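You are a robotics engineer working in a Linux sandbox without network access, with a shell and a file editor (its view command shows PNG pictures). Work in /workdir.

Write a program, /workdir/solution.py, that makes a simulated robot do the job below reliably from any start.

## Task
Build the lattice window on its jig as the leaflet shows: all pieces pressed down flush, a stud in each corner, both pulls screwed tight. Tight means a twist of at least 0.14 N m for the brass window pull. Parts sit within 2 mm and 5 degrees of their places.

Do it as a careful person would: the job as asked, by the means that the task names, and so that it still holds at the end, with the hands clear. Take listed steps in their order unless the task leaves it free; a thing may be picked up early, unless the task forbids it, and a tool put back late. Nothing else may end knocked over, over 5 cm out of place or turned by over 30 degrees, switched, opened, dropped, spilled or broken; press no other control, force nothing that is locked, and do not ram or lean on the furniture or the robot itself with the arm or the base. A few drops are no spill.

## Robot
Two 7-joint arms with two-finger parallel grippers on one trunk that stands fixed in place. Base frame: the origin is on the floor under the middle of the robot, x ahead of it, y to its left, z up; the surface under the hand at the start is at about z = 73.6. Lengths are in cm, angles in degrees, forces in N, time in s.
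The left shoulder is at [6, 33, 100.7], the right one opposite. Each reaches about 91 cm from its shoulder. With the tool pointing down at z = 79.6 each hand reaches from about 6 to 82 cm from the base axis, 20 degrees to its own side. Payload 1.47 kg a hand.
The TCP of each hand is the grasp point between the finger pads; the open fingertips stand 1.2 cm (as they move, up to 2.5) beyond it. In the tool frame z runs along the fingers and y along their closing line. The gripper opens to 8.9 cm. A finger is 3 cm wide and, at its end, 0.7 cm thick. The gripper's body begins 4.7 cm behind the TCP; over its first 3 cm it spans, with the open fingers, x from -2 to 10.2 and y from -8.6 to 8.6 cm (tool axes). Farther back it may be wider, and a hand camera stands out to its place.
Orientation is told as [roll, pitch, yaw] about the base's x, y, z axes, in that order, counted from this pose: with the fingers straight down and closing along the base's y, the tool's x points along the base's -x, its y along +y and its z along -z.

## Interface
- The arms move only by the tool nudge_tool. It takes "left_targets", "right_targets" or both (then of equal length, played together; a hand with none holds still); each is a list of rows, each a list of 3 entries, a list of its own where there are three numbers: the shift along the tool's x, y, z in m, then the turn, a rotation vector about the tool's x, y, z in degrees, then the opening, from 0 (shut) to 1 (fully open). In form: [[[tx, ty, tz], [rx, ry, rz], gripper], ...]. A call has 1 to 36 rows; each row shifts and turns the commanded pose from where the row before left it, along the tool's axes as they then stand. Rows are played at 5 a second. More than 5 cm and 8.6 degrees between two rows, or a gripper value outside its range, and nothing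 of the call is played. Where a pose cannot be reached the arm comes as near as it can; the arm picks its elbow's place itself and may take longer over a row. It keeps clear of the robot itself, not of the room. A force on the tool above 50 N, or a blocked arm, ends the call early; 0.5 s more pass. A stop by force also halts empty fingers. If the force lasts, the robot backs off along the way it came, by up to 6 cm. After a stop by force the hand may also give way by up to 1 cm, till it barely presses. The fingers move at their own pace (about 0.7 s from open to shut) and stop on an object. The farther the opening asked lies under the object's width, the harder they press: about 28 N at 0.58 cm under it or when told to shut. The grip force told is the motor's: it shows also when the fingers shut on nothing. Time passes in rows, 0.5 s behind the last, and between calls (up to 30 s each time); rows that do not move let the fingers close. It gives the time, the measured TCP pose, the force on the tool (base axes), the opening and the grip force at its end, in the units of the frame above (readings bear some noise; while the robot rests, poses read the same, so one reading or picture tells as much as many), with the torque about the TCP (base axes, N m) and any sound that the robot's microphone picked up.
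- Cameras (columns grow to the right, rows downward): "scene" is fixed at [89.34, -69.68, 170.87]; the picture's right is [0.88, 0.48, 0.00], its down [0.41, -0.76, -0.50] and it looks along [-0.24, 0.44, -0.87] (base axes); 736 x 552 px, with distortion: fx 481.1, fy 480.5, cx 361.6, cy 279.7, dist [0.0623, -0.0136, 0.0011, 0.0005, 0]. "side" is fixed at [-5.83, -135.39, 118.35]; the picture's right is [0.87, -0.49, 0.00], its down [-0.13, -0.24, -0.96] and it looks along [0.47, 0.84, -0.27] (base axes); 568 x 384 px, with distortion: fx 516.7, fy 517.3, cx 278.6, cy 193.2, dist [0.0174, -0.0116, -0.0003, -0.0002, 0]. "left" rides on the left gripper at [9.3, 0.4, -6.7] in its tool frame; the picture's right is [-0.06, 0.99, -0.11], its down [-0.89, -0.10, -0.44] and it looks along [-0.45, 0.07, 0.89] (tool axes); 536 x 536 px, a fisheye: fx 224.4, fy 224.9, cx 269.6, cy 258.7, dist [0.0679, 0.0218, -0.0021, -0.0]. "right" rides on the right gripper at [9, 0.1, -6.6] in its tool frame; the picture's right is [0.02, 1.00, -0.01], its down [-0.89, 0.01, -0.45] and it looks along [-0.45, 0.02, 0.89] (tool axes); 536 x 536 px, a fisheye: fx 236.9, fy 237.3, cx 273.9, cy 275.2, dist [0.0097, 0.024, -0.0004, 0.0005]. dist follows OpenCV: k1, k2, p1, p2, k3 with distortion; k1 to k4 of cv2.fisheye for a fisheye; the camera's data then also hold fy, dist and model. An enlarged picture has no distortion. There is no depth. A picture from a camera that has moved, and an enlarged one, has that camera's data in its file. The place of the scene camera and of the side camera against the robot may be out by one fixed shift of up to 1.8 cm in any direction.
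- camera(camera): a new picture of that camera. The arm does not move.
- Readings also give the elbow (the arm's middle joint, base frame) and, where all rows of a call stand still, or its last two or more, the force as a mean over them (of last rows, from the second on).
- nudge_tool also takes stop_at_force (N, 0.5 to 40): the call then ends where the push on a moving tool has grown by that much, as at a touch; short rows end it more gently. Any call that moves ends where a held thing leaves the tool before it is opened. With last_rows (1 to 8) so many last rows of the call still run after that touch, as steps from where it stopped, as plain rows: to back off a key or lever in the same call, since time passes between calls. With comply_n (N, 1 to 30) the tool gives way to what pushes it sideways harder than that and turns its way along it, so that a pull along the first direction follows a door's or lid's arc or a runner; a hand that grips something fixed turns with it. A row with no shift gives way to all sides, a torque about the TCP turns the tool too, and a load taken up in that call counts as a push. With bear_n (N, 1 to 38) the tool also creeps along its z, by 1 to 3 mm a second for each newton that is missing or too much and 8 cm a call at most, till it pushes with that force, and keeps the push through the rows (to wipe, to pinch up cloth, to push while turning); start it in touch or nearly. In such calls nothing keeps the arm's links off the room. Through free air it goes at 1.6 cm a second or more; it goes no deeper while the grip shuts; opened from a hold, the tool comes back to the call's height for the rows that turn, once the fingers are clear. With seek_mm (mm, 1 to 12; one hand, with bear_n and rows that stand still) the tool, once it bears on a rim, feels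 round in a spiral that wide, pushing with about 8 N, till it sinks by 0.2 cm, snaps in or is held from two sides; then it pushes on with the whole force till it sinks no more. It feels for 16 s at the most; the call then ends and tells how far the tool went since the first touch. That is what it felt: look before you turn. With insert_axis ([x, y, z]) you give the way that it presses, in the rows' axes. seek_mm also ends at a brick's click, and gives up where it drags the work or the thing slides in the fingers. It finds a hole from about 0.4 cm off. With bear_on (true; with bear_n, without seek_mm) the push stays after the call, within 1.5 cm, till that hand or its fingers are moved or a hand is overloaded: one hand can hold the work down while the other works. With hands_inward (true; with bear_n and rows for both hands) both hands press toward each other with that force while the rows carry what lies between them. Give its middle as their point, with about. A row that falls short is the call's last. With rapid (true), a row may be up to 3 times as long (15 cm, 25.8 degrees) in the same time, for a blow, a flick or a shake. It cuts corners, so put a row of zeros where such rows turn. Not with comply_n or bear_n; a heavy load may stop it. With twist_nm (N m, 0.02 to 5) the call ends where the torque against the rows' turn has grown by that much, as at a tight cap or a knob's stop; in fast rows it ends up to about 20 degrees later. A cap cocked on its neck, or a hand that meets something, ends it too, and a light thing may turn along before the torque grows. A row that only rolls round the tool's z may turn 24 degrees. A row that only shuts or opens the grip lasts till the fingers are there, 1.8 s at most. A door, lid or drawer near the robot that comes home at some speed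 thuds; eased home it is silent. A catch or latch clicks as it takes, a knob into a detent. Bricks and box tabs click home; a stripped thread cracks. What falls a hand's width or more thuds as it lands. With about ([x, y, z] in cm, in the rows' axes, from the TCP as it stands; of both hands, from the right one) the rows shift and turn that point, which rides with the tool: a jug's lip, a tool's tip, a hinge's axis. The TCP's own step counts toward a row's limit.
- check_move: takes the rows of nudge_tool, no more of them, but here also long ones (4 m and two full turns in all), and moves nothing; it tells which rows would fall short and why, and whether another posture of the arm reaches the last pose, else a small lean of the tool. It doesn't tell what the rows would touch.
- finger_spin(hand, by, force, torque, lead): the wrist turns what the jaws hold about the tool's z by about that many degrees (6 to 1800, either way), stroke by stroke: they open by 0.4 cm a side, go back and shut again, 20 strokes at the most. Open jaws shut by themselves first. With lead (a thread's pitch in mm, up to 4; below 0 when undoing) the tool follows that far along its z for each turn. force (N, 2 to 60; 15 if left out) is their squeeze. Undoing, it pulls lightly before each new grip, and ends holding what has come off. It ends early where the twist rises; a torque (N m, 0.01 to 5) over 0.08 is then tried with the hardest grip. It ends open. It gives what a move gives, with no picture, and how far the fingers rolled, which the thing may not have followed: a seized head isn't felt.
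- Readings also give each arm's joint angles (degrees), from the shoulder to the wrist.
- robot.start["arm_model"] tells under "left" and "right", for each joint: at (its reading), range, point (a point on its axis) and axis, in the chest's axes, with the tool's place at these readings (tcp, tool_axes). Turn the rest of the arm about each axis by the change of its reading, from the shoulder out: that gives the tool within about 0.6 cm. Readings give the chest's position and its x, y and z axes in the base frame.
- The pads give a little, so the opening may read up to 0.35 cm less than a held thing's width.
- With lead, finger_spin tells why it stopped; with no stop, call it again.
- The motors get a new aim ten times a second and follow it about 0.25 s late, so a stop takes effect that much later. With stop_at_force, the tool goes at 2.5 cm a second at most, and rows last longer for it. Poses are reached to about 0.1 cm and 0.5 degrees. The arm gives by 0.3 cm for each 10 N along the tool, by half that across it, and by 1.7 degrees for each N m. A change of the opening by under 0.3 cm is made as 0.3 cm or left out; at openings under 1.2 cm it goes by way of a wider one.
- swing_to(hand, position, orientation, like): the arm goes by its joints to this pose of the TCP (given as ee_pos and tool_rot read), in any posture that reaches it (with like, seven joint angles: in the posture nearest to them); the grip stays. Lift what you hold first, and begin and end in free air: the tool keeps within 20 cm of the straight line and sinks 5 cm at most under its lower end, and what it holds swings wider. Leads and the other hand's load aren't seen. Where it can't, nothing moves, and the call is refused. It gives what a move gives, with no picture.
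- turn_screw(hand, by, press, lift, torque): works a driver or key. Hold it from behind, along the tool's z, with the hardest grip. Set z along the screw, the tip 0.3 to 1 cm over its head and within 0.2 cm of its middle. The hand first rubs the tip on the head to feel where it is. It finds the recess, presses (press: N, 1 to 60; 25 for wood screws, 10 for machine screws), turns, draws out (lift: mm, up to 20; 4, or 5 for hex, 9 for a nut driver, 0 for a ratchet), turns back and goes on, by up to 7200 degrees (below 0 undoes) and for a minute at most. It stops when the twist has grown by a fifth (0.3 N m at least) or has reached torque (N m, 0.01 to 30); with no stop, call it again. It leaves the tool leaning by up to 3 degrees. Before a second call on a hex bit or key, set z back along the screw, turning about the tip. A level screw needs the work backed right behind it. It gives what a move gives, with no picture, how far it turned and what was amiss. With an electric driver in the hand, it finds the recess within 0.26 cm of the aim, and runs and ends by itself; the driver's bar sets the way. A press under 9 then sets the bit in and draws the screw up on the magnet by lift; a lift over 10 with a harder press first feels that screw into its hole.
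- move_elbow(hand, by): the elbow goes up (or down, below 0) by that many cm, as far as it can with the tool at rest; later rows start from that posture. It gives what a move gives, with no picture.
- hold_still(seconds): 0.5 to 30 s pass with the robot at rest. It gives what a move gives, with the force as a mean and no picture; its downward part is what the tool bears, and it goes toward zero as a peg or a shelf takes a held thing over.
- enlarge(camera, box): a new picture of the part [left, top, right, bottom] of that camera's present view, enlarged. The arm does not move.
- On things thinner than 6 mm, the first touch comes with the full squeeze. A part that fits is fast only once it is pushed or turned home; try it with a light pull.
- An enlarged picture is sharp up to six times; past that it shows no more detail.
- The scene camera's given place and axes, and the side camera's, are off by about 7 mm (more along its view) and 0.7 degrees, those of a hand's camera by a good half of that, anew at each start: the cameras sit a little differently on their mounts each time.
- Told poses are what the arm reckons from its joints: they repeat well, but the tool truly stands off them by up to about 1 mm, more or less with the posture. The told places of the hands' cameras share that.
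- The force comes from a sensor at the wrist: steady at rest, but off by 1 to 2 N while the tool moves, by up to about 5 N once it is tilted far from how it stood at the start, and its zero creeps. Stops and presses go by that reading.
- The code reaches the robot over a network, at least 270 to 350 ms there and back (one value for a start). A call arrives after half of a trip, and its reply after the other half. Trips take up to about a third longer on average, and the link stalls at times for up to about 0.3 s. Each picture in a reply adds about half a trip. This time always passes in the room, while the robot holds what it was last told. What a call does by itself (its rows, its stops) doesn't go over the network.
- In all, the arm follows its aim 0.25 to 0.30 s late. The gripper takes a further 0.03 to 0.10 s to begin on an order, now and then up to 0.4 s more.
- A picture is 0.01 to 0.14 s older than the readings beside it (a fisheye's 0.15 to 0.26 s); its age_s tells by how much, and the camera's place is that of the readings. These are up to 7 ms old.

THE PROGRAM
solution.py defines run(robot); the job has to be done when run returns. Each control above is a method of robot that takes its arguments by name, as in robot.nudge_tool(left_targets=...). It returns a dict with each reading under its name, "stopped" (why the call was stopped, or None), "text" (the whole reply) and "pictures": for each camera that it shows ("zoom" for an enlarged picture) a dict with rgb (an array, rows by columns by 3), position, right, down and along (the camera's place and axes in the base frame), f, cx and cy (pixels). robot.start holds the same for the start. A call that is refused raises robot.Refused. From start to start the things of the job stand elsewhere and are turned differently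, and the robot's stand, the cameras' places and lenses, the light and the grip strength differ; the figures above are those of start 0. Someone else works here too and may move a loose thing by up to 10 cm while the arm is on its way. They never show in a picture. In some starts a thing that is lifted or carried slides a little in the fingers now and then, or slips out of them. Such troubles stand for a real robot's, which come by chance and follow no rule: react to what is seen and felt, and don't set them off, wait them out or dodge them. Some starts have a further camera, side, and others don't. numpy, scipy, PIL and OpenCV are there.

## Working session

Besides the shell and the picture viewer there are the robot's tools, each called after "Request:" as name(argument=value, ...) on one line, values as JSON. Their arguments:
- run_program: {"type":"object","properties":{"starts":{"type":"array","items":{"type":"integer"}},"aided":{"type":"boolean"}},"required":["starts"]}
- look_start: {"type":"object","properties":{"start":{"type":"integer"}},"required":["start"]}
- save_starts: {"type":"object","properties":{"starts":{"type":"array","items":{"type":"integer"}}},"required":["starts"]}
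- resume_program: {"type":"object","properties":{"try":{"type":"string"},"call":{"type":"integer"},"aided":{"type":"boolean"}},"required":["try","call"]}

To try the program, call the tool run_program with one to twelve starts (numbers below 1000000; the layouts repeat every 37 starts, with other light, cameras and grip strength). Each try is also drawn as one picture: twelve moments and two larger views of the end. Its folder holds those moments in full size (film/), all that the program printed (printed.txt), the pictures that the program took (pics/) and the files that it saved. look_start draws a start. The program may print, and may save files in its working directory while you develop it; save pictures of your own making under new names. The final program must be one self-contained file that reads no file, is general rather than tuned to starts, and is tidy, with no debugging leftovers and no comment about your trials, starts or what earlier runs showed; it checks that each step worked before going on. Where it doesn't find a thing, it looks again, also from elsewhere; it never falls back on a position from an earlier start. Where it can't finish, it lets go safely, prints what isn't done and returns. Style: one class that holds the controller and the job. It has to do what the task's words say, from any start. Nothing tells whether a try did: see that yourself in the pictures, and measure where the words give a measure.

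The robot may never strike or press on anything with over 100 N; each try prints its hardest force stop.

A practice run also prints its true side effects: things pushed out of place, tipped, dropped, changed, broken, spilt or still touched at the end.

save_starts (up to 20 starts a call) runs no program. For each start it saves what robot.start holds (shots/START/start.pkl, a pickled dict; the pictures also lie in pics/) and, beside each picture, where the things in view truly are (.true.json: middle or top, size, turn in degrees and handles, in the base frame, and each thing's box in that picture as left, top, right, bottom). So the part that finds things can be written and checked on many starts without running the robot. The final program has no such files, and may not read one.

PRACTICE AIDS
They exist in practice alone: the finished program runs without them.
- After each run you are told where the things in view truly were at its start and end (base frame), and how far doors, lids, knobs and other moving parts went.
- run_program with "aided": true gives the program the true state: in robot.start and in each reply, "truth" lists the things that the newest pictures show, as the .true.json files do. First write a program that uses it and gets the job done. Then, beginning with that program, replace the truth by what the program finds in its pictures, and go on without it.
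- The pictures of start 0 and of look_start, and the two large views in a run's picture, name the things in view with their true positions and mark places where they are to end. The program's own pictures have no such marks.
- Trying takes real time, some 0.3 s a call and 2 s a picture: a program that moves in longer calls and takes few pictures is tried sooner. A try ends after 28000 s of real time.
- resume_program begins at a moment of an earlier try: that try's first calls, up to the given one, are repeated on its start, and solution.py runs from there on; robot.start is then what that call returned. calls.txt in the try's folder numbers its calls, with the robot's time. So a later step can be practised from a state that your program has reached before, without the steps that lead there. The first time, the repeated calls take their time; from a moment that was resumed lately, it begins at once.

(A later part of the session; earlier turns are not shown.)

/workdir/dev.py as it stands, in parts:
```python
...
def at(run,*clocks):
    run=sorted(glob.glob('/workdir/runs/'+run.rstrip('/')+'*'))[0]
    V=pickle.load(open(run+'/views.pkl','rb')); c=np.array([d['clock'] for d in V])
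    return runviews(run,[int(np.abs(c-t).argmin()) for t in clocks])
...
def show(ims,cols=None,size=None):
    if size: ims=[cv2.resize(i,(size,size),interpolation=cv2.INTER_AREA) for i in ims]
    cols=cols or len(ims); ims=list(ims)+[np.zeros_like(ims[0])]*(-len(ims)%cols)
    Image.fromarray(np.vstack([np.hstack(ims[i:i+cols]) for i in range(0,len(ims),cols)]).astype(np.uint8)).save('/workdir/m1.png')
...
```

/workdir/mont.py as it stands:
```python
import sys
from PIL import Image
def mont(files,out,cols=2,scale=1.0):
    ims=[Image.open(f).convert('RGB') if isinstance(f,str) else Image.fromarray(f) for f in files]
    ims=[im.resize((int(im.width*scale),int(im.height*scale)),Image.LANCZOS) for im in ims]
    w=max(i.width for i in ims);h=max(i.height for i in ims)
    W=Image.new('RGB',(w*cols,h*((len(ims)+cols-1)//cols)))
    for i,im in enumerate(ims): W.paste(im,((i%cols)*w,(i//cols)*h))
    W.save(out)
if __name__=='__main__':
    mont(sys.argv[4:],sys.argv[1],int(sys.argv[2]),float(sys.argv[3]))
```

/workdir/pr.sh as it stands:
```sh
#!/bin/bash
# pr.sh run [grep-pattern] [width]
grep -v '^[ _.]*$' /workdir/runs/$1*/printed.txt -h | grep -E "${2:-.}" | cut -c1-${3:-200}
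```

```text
                                                                                                                                                                                                                                                                                                                                                                                                                                                                                                                                                                                                                                                                                                                                                                                                                                                                                                                                                                                                                                                                                                                                                                                                                                                                                                                                                                                                                                                                                                                                                                                                                                                                                                                                                                                                                                                                                                                                                                                                                                                                                                                                                                                                                                                                                                                                                                                                                                                                                   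                                                               .

start 39: the program ran to its end; ended at 1728 s after 810 calls; force stops 0; side effects: none; picture: runs/040_start39/film.png
truly, at the start (base frame, cm): long frame piece middle [62.2, 19.2, 75.1], turned -6.0 degrees; long frame piece middle [59.0, 26.4, 75.1], turned 4.0 degrees; long lattice bar middle [60.3, 30.8, 75.1], turned 3.0 degrees; long lattice bar middle [58.8, -32.0, 75.1], turned 174.0 degrees; long lattice bar middle [65.1, 41.7, 75.1], turned -7.0 degrees; short frame piece middle [55.9, -19.9, 75.1], turned 6.0 degrees; short frame piece middle [60.9, -25.8, 75.1], turned -1.0 degrees; short lattice bar middle [57.0, 35.4, 75.1], turned 176.0 degrees; short lattice bar middle [67.5, -37.4, 75.1], turned 9.0 degrees; short lattice bar middle [54.2, -54.0, 75.1], turned -178.0 degrees; short lattice bar middle [67.8, -43.0, 75.1], turned -4.0 degrees; short lattice bar middle [65.6, -47.1, 75.1], turned 0.0 degrees; iron corner stud middle [48.6, 2.4, 75.6], turned 49.0 degrees; iron corner stud middle [46.2, 15.7, 75.6], turned -1.0 degrees; iron corner stud middle [48.9, -12.2, 75.6], turned 6.0 degrees; iron corner stud middle [41.0, 25.2, 75.6], turned -61.0 degrees
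truly, at the end (base frame, cm): long frame piece middle [72.0, -0.5, 76.3], turned -88.0 degrees; long frame piece middle [52.4, -1.2, 76.3], turned -88.0 degrees; long lattice bar middle [62.2, -0.8, 76.3], turned -88.0 degrees; long lattice bar middle [57.6, -1.0, 76.3], turned -88.0 degrees; long lattice bar middle [66.8, -0.7, 76.3], turned -88.0 degrees; short frame piece middle [61.7, 12.9, 76.3], turned -178.0 degrees; short frame piece middle [62.8, -14.6, 76.3], turned 2.0 degrees; short lattice bar middle [61.9, 8.0, 76.3], turned -178.0 degrees; short lattice bar middle [62.0, 3.6, 76.3], turned 2.0 degrees; short lattice bar middle [62.5, -9.6, 76.3], turned -178.0 degrees; short lattice bar middle [62.4, -5.2, 76.3], turned 2.0 degrees; short lattice bar middle [62.2, -0.8, 76.3], turned -178.0 degrees; iron corner stud middle [52.9, -15.0, 77.0], turned 8.0 degrees; iron corner stud middle [51.9, 12.6, 77.0], turned -41.0 degrees; iron corner stud middle [71.5, 13.3, 77.0], turned -9.0 degrees; iron corner stud middle [72.6, -14.2, 77.0], turned -99.0 degrees
718]   THERE? stud 91 0.42
The window is built.
                                                                                                                                                                                                                                                                                                                                                                                                                                                                                                                                                                                                                                                                                                                                                                                                                                                                                                                                                                                                                                                                                                                                                                                                                                                                                                          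                                                                                                                                                                                                                                                                                                                                                                                                                                                                                                                                                                                                                                                                                                                                                                                                                                                                                                                                                                                                                                                                                                                                                                                                                                        .

start 40: the program ran to its end; ended at 1766 s after 768 calls; force stops 0; side effects: none; picture: runs/040_start40/film.png
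truly, at the start (base frame, cm): long frame piece middle [69.9, 20.1, 75.1], turned -10.0 degrees; long frame piece middle [57.5, -27.1, 75.1], turned -179.0 degrees; long lattice bar middle [62.8, -34.4, 75.1], turned -4.0 degrees; long lattice bar middle [66.6, -44.0, 75.1], turned 7.0 degrees; long lattice bar middle [59.7, -22.0, 75.1], turned 179.0 degrees; short frame piece middle [65.2, 25.7, 75.1], turned -7.0 degrees; short frame piece middle [75.1, 47.6, 75.1], turned -8.0 degrees; short lattice bar middle [70.8, 28.5, 75.1], turned -8.0 degrees; short lattice bar middle [66.7, -37.7, 75.1], turned -6.0 degrees; short lattice bar middle [52.4, -59.3, 75.1], turned 174.0 degrees; short lattice bar middle [65.3, 33.9, 75.1], turned -18.0 degrees; short lattice bar middle [49.7, -51.1, 75.1], turned 10.0 degrees; iron corner stud middle [43.8, 4.2, 75.7], turned -71.0 degrees; iron corner stud middle [47.0, 21.9, 75.7], turned -74.0 degrees; iron corner stud middle [53.5, 12.7, 75.7], turned 132.0 degrees; iron corner stud middle [51.0, 21.7, 75.7], turned -47.0 degrees
truly, at the end (base frame, cm): long frame piece middle [56.2, -0.5, 76.3], turned -94.0 degrees; long frame piece middle [75.8, -1.9, 76.3], turned -94.0 degrees; long lattice bar middle [70.6, -1.6, 76.3], turned 86.0 degrees; long lattice bar middle [66.0, -1.2, 76.3], turned 86.0 degrees; long lattice bar middle [61.4, -0.9, 76.3], turned -94.0 degrees; short frame piece middle [65.1, -15.0, 76.3], turned -4.0 degrees; short frame piece middle [67.0, 12.5, 76.3], turned -4.0 degrees; short lattice bar middle [66.3, 3.2, 76.3], turned -4.0 degrees; short lattice bar middle [66.0, -1.2, 76.3], turned -4.0 degrees; short lattice bar middle [65.4, -10.0, 76.3], turned 176.0 degrees; short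 lattice bar middle [66.6, 7.6, 76.3], turned -4.0 degrees; short lattice bar middle [65.7, -5.6, 76.3], turned -4.0 degrees; iron corner stud middle [74.9, -15.7, 77.1], turned -89.0 degrees; iron corner stud middle [57.2, 13.2, 77.1], turned -84.0 degrees; iron corner stud middle [76.8, 11.8, 77.1], turned 131.0 degrees; iron corner stud middle [55.3, -14.2, 77.1], turned -58.0 degrees
ealign [ 0.13 -0.19 -0.15]
The window is built.
                                                                                                                                                                                                                                                                                                                                                                                                                                                                                                                                                                                                                                                                                                                                                                                                                                                                                                                                                                                                                                                                                                                                                                                                                                                                                                                                                                                                                                                                                                                                                                                                                                                                                                                                                                                                                                                                                                                                                                                                                                         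                                                                                                                                                                                                                                                                                                                                                                                                                                                                                                         .

start 44: the program ran to its end; ended at 1659 s after 736 calls; force stops 0; side effects: none; picture: runs/040_start44/film.png
truly, at the start (base frame, cm): long frame piece middle [72.4, 25.1, 74.2], turned 5.0 degrees; long frame piece middle [61.7, 31.5, 74.2], turned 10.0 degrees; long lattice bar middle [64.2, 54.1, 74.2], turned -12.0 degrees; long lattice bar middle [61.6, 43.4, 74.2], turned -2.0 degrees; long lattice bar middle [67.7, -47.4, 74.2], turned 177.0 degrees; short frame piece middle [71.7, -31.5, 74.2], turned -6.0 degrees; short frame piece middle [65.8, -19.1, 74.2], turned 0.0 degrees; short lattice bar middle [60.8, -26.8, 74.2], turned -6.0 degrees; short lattice bar middle [66.6, -14.9, 74.2], turned 175.0 degrees; short lattice bar middle [61.7, 35.7, 74.2], turned 7.0 degrees; short lattice bar middle [65.9, -38.8, 74.2], turned 5.0 degrees; short lattice bar middle [74.0, -41.8, 74.2], turned 11.0 degrees; iron corner stud middle [47.6, 14.3, 74.8], turned -146.0 degrees; iron corner stud middle [56.7, -0.4, 74.8], turned 7.0 degrees; iron corner stud middle [55.9, -8.1, 74.8], turned -60.0 degrees; iron corner stud middle [49.8, -11.0, 74.8], turned 99.0 degrees
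truly, at the end (base frame, cm): long frame piece middle [59.8, 6.1, 75.4], turned -88.0 degrees; long frame piece middle [79.4, 6.8, 75.4], turned -88.0 degrees; long lattice bar middle [74.2, 6.6, 75.4], turned -88.0 degrees; long lattice bar middle [69.6, 6.5, 75.4], turned -88.0 degrees; long lattice bar middle [65.0, 6.3, 75.4], turned -88.0 degrees; short frame piece middle [70.1, -7.3, 75.4], turned 2.0 degrees; short frame piece middle [69.2, 20.2, 75.4], turned 2.0 degrees; short lattice bar middle [69.6, 6.5, 75.4], turned 2.0 degrees; short lattice bar middle [69.4, 10.9, 75.4], turned -178.0 degrees; short lattice bar middle [69.3, 15.3, 75.4], turned 2.0 degrees; short lattice bar middle [69.8, 2.1, 75.4], turned 2.0 degrees; short lattice bar middle [69.9, -2.3, 75.4], turned 2.0 degrees; iron corner stud middle [59.3, 19.9, 76.2], turned -162.0 degrees; iron corner stud middle [79.9, -7.0, 76.2], turned 30.0 degrees; iron corner stud middle [78.9, 20.5, 76.2], turned -61.0 degrees; iron corner stud middle [60.3, -7.7, 76.2], turned 101.0 degrees
 0.0 [-0.7, 1.2, 0.2] None
The window is built.
                                                                                                                                                                                                                                                                                                                                                                                                                                                                                                                                                                                                                                                                                                                                                                                                                                                                                                                                                                                                                                                                                                                                                                                                                                                                                                                        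                                                                                                                                                                                                                                                                                                                                                                                                                                                                                                                                                                                                                                                                                                                                                                                                                                                                                                                                                                                                                                                                                                                                                                                                                          .

start 45: the program ran to its end; ended at 1637 s after 744 calls; force stops 0; side effects: none; picture: runs/040_start45/film.png
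truly, at the start (base frame, cm): long frame piece middle [66.4, -59.1, 75.9], turned 142.0 degrees; long frame piece middle [68.4, 23.9, 75.9], turned 170.0 degrees; long lattice bar middle [69.6, -38.1, 75.9], turned 175.0 degrees; long lattice bar middle [70.4, 17.9, 75.9], turned 170.0 degrees; long lattice bar middle [68.5, 32.4, 75.9], turned -17.0 degrees; short frame piece middle [71.6, 43.6, 75.9], turned -169.0 degrees; short frame piece middle [76.0, 34.8, 75.9], turned 167.0 degrees; short lattice bar middle [70.9, -33.6, 75.9], turned -1.0 degrees; short lattice bar middle [67.6, -22.1, 75.9], turned 180.0 degrees; short lattice bar middle [67.1, -41.3, 75.9], turned -6.0 degrees; short lattice bar middle [68.7, -48.1, 75.9], turned -11.0 degrees; short lattice bar middle [72.9, -28.8, 75.9], turned 174.0 degrees; iron corner stud middle [52.7, -3.7, 76.5], turned -9.0 degrees; iron corner stud middle [60.3, -10.5, 76.5], turned -37.0 degrees; iron corner stud middle [54.2, 14.3, 76.5], turned 144.0 degrees; iron corner stud middle [55.3, -30.5, 76.5], turned 111.0 degrees
truly, at the end (base frame, cm): long frame piece middle [84.1, -4.2, 77.1], turned -92.0 degrees; long frame piece middle [64.4, -3.4, 77.1], turned 88.0 degrees; long lattice bar middle [74.3, -3.8, 77.1], turned -92.0 degrees; long lattice bar middle [78.9, -4.0, 77.1], turned -92.0 degrees; long lattice bar middle [69.7, -3.7, 77.1], turned -92.0 degrees; short frame piece middle [74.8, 10.0, 77.1], turned 178.0 degrees; short frame piece middle [73.8, -17.6, 77.1], turned 178.0 degrees; short lattice bar middle [74.2, -3.8, 77.1], turned -2.0 degrees; short lattice bar middle [74.5, 5.0, 77.1], turned 178.0 degrees; short lattice bar middle [74.1, -8.2, 77.1], turned -2.0 degrees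; short lattice bar middle [74.0, -12.6, 77.1], turned -2.0 degrees; short lattice bar middle [74.4, 0.6, 77.1], turned 178.0 degrees; iron corner stud middle [64.9, 10.3, 77.9], turned 7.0 degrees; iron corner stud middle [84.6, 9.6, 77.9], turned 9.0 degrees; iron corner stud middle [64.0, -17.3, 77.9], turned 114.0 degrees; iron corner stud middle [83.5, -18.0, 77.9], turned 133.0 degrees
ealign [-0.23 -0.06 -0.1 ]
The window is built.
                                                                                                                                                                                                                                                                                                                                                                                                                                                                                                                                                                                                                                                                                                                                                                                                                                                                                                                                                                                                                                                                                                                                                                                                                                                                                                                                                                                                                                                                                                                                                                                                                                                                                                                                                                                                                                                                                                                                                                                                                                     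                                                                                                                                                                                                                                                                                                                                                                                                                                                                                                             .

start 50: the program ran to its end; ended at 1789 s after 847 calls; force stops 1, the hardest at 61 N; side effects: none; picture: runs/040_start50/film.png
truly, at the start (base frame, cm): long frame piece middle [66.4, 35.4, 74.7], turned 2.0 degrees; long frame piece middle [60.8, 22.8, 74.7], turned 5.0 degrees; long lattice bar middle [73.5, -47.0, 74.7], turned -171.0 degrees; long lattice bar middle [72.7, -32.4, 74.7], turned 175.0 degrees; long lattice bar middle [61.9, 49.5, 74.7], turned 22.0 degrees; short frame piece middle [63.7, -56.4, 74.7], turned -23.0 degrees; short frame piece middle [58.9, 29.6, 74.7], turned -3.0 degrees; short lattice bar middle [67.4, -26.5, 74.7], turned 3.0 degrees; short lattice bar middle [66.3, -36.4, 74.7], turned -5.0 degrees; short lattice bar middle [78.2, -41.0, 74.7], turned -1.0 degrees; short lattice bar middle [66.4, 17.6, 74.7], turned 11.0 degrees; short lattice bar middle [67.9, -19.7, 74.7], turned -177.0 degrees; iron corner stud middle [46.6, -2.9, 75.3], turned -34.0 degrees; iron corner stud middle [55.0, 10.8, 75.3], turned 98.0 degrees; iron corner stud middle [48.4, 16.4, 75.3], turned 93.0 degrees; iron corner stud middle [50.2, -20.2, 75.3], turned -16.0 degrees
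truly, at the end (base frame, cm): long frame piece middle [79.0, 0.0, 75.9], turned -85.0 degrees; long frame piece middle [59.4, -1.7, 75.9], turned -85.0 degrees; long lattice bar middle [64.6, -1.2, 75.9], turned -85.0 degrees; long lattice bar middle [69.2, -0.8, 75.9], turned -85.0 degrees; long lattice bar middle [73.8, -0.4, 75.9], turned -85.0 degrees; short frame piece middle [70.4, -14.6, 75.9], turned 5.0 degrees; short frame piece middle [68.0, 12.9, 75.9], turned 5.0 degrees; short lattice bar middle [69.6, -5.2, 75.9], turned 5.0 degrees; short lattice bar middle [70.0, -9.6, 75.9], turned 5.0 degrees; short lattice bar middle [68.8, 3.6, 75.9], turned 5.0 degrees; short lattice bar middle [68.4, 8.0, 75.9], turned 5.0 degrees; short lattice bar middle [69.2, -0.8, 75.9], turned -175.0 degrees; iron corner stud middle [58.2, 12.1, 76.7], turned -10.0 degrees; iron corner stud middle [77.8, 13.8, 76.7], turned 82.0 degrees; iron corner stud middle [60.7, -15.4, 76.7], turned 68.0 degrees; iron corner stud middle [80.2, -13.7, 76.7], turned 20.0 degrees
ealign [-0.23 -0.24  0.09]
The window is built.
                                                                                                                                                                                                                                                                                                                                                                                                                                                                                                                                                                                                                                                                                                                                                                                                                                                                                                                                                                                                                                                                                                                                                                                                                                                                                                                    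                                                                                                                                                                                                                                                                                                                                                                                                                                                                                                                                                                                                                                                                                                                                                                                                                                                                                                                                                                                                                                                                                                                                                                                                                              .
```

```bash
cd /workdir; for d in runs/040*; do echo -n "$(basename $d): "; grep -E "DIP|\] screw |stroke|twist of|SETBACK|THERE|STOP|LODGED|PUT" $d/printed.txt | awk '/DIP/{sub(/.*DIP/,""); printf "\n  DIP%s",$0} /screw /{printf " %s %s %s",$3,$4,$5} /stroke/{s=$3" "$4;n++} /twist of/{printf " -> %s (%d)",s,n;n=0} /SETBACK/{printf " SB"} /THERE/{t++; if($NF<m||!m)m=$NF} /STOP/{printf " STOP"} /LODGED|PUT/{printf " LP"} END{printf " there? %d %s\n",t,m}'; done | tr -s ' '; grep -B7 -A6 "STOP" runs/040_start50/printed.txt | cut -c1-190
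```

```text
040_start18: 
 DIP [ 0.01 -0.02 -0.04] [ 0.3 0.6 -0.3] False right 0.0 180 -> 1080.4 0.26 (1)
 DIP [-0.04 -0. 0.05] [ 0. -0.1 0.3] False left 0.0 180 -> 1090.52 0.38 (2) there? 5 0.44
040_start37: SB SB
 DIP [0.04 0.01 0.19] [-0.8 0.8 3.6] False left 0.0 180 -> 1093.8 0.37 (2)
 DIP [-0.04 -0. 0.29] [-0.3 -0.1 0.8] True right 0.0 180 -> 1081.4 0.29 (1) there? 0 
040_start38: 
 DIP [ 0.02 0.08 -0.12] [-0.4 1.5 -1.1] False right 0.0 180 -> 1083.32 0.28 (2)
 DIP [ 0.03 0.01 -0.01] [0.1 0. 0.1] False left 0.0 180 -> 1094.14 0.46 (2) there? 0 
040_start39: STOP SB STOP SB STOP SB
 DIP [-0. -0.02 -0.01] [-0.3 0.3 -0.1] False right 0.0 180 -> 1081.0 0.47 (1)
 DIP [-0.07 0.03 0.21] [0.4 0.6 0.5] True left 0.0 180 -> 1081.4 0.47 (1) there? 3 0.36
040_start40: STOP SB
 DIP [-0.02 0. -0.02] [ 0. -0.4 0. ] False left 0.0 180 -> 1074.7 0.51 (1)
 DIP [0.01 0.02 0.02] [1.1 0.4 1.1] False right 0.0 180 -> 1080.7 0.24 (1) there? 0 
040_start41: 
 DIP [-0.04 0. -0.12] [ 0.4 1.5 -1.3] False right 0.0 180 -> 1081.6 0.37 (1)
 DIP [-0.05 -0.02 -0. ] [-0.2 -0.1 -0.5] False left 10.0 90 -> 1073.78 0.24 (1) there? 0 
040_start44: SB
 DIP [-0.01 0.03 -0.09] [ 0.1 -0.2 0.4] False right 0.0 180 -> 1096.42 0.45 (2)
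 DIP [0.03 0.07 0.05] [ 0.2 -0.1 0. ] False left 0.0 180 -> 1099.17 0.34 (1) there? 0 
040_start45: 
 DIP [-0.05 -0.03 -0.07] [-0.1 0.2 -0.6] False right 0.0 180 -> 1081.2 0.33 (1)
 DIP [0.06 0.04 0.09] [-0.1 0.1 0.7] False left 10.0 90 -> 1070.9 0.22 (1) there? 0 
040_start49: STOP SB SB
 DIP [-0.06 0.04 -0.03] [ 0.1 0. -0.1] False left 0.0 180 -> 1080.2 0.23 (1) STOP SB
 DIP [ 0.03 0.03 -0.04] [-0.3 -0.1 0.2] False right 0.0 180 -> 1077.8 0.4 (1) there? 0 
040_start50: STOP STOP STOP STOP SB
 DIP [0.04 0.06 0.05] [-0.3 0. -0.2] False right 0.0 180 -> 1081.4 0.26 (1)
 DIP [0.03 0.01 0.19] [ 1.5 -0.3 3.5] False left 0.0 180 -> 1077.9 0.37 (1) there? 3 0.46
[548]   in hand [ 0.19  0.   -0.  ] [-0.    0.   -0.14] 1.0
[548]   jig seen [ 0.03 -0.02  0.01] [ 0.03  0.07 -0.01] 0.79
[556]   lowered left 0.94 [0.09 0.04] [-0.1, 0.1, 0.5] None
[574]   realign [-0.17  0.18 -0.04]
[578]   press right [  4.6 -11.5   1.8] pitch 10.0 proud 0.64 [-0.1, 0.4, 0.4] None
[580]   press right [  4.6 -11.5   1.8] pitch 10.0 proud 0.7 [-1.1, 0.3, 2.0] None
[588]   press right [ 4.6 11.5  1.8] pitch 30.0 proud 0.11 [-0.1, 0.9, 0.5] None
[591]   STOP the pose is out of reach [74.31 11.12  4.82] [-1.45 -0.12 -3.06]
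[591]   press right [ 4.6 11.5  1.8] pitch 30.0 proud -1.07 [7.1, -1.2, 22.2] None
[592]   STOP the pose is out of reach [74.2  11.08  5.13] [0.11 0.04 1.69]
[596]   STOP the pose is out of reach [ 74.84 -11.4    6.37] [0.72 0.02 1.09]
[598]   press right [  4.6 -11.5   1.8] pitch 10.0 proud 0.68 [-0.1, 0.6, 0.0] None
[601]   STOP stopped in row 12 (right hand): the force on the tool passed its limit at 61 N (the readin [ 76.33 -11.38   4.59] [-0.77  0.   -3.  ]
[601]   press right [  4.6 -11.5   1.8] pitch 10.0 proud -1.11 [-2.5, 0.3, 2.9] None
[602] SETBACK 1
A move for part 5 failed; looking at everything again.
[608]   realign [-0.08 -0.02 -0.25]
[638] leaflet 0.39 88.78 5.6 -4.5
[638]   wood long lattice bar [76.01 66.58 73.8 ] 4.72 [0.02]
```

```bash
cd /workdir && ./pr.sh 040_start50 . 200 | awk -F'[][]' '($2>=470 && $2<=800)' | cut -c1-170; cat > /tmp/v.py <<'E'
from dev import *
vs=at('040_start50',527,538,548,608)
vs+=at('040_start50',650,655)
show([v.rgb for v in vs],3,480)
E
python3 -c "exec(open('/tmp/v.py').read())"
```

```text
[475]   in hand [ 0.12 -0.    0.  ] [ 0.   -0.   -0.16] 1.0
[475]   jig seen [ 0.05  0.03 -0.  ] [0.07 0.   0.06] 0.86
[484]   lowered left 0.24 [-0.    0.01] [-1.3, 0.0, 1.3] None
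[504] plan long lattice bar 1.39 [4.6 0.  0. ] 0
[504] take long lattice bar left [-2.2   0.    1.15] 28 2.8
[524]   closed  1.2 [-0.05  0.01  0.04]
[531]   in hand [0.03 0.   0.  ] [-0.   -0.    0.08] 0.97
[531]   jig seen [-0.01 -0.01  0.03] [ 0.01  0.06 -0.02] 0.82
[539]   lowered left 0.96 [ 0.06 -0.01] [-0.6, 0.2, 0.8] None
[541]   in hand [ 0.08  0.   -0.  ] [-0.   0.   0.3] 1.0
[541]   jig seen [-0.01 -0.03  0.02] [ 0.02  0.08 -0.03] 0.8
[546]   lowered left 0.94 [ 0.05 -0.04] [-0.3, 0.2, 0.4] None
[548]   in hand [ 0.19  0.   -0.  ] [-0.    0.   -0.14] 1.0
[548]   jig seen [ 0.03 -0.02  0.01] [ 0.03  0.07 -0.01] 0.79
[556]   lowered left 0.94 [0.09 0.04] [-0.1, 0.1, 0.5] None
[574]   realign [-0.17  0.18 -0.04]
[578]   press right [  4.6 -11.5   1.8] pitch 10.0 proud 0.64 [-0.1, 0.4, 0.4] None
[580]   press right [  4.6 -11.5   1.8] pitch 10.0 proud 0.7 [-1.1, 0.3, 2.0] None
[588]   press right [ 4.6 11.5  1.8] pitch 30.0 proud 0.11 [-0.1, 0.9, 0.5] None
[591]   STOP the pose is out of reach [74.31 11.12  4.82] [-1.45 -0.12 -3.06]
[591]   press right [ 4.6 11.5  1.8] pitch 30.0 proud -1.07 [7.1, -1.2, 22.2] None
[592]   STOP the pose is out of reach [74.2  11.08  5.13] [0.11 0.04 1.69]
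[596]   STOP the pose is out of reach [ 74.84 -11.4    6.37] [0.72 0.02 1.09]
[598]   press right [  4.6 -11.5   1.8] pitch 10.0 proud 0.68 [-0.1, 0.6, 0.0] None
[601]   STOP stopped in row 12 (right hand): the force on the tool passed its limit at 61 N (the readin [ 76.33 -11.38   4.59] [-0.77  0.   -3.  ]
[601]   press right [  4.6 -11.5   1.8] pitch 10.0 proud -1.11 [-2.5, 0.3, 2.9] None
[602] SETBACK 1
[608]   realign [-0.08 -0.02 -0.25]
[638] leaflet 0.39 88.78 5.6 -4.5
[638]   wood long lattice bar [76.01 66.58 73.8 ] 4.72 [0.02]
[638]   wood long lattice bar [73.03  0.23 73.83] 88.04 [0.27]
[638]   wood long lattice bar [75.85 66.13 74.47] 4.9 [0.01 0.01 0.01 0.   0.   0.01 0.   0.01]
[638]   wood long lattice bar [71.72 -0.66 76.22] 88.05 [0.76 0.96 0.72 0.72 0.71 0.49 0.51 0.59]
[652] inspect piece long lattice bar [72.61 -0.69 76.28] [0.32 0.8  0.25 0.32 0.98 0.58 0.66 0.53 0.53 0.39 0.51 0.71] -> 1 [-0.    1.    0.06] view 94
[652] survey missing [] views 84
[652] plan long lattice bar 3.09 [4.6  0.   0.07] 7
[652] take long lattice bar left [ 6.6  -0.75  0.9 ] 4 2.9
[668]   closed  1.79 [-0.1   0.01  0.02]
[670]   in hand [ 0.  0. -0.] [-0.    0.    0.05] 0.98
[685]   handed right None [1.2, [-0.2, 0.9, -0.3], 1.79, [-0.1, -0.2, 0.0]]
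[696]   in hand [ 0.05 -0.    0.  ] [ 0.   -0.   -0.05] 1.0
[696]   jig seen [-0.    0.05 -0.01] [ 0.06 -0.07 -0.04] 0.81
[704]   lowered left 0.1 [ 0.12 -0.04] [-0.9, -0.4, 1.7] None
[729]   realign [0.05 0.17 0.19]
[737] plan short frame piece 0.28 [ 0.  13.8  0. ] 0
[737] take short frame piece left [-2.3   0.    0.75] 0 4.0
[741]   realign [-0.08 -0.21 -0.12]
[756]   closed  2.39 [-0.02 -0.03 -0.01]
[761]   in hand [ 0.01 -0.    0.  ] [ 0.   -0.    0.41] 1.0
[761]   jig seen [0.04 0.   0.03] [ 0.   -0.    0.01] 0.7
[770]   lowered left -0.02 [-0.04 -0.03] [-0.1, 0.1, 0.6] None
[788] plan short frame piece 0.3 [  0.  -13.8   0. ] 0
[788] take short frame piece right [-2.3   0.    0.75] 0 4.0
```

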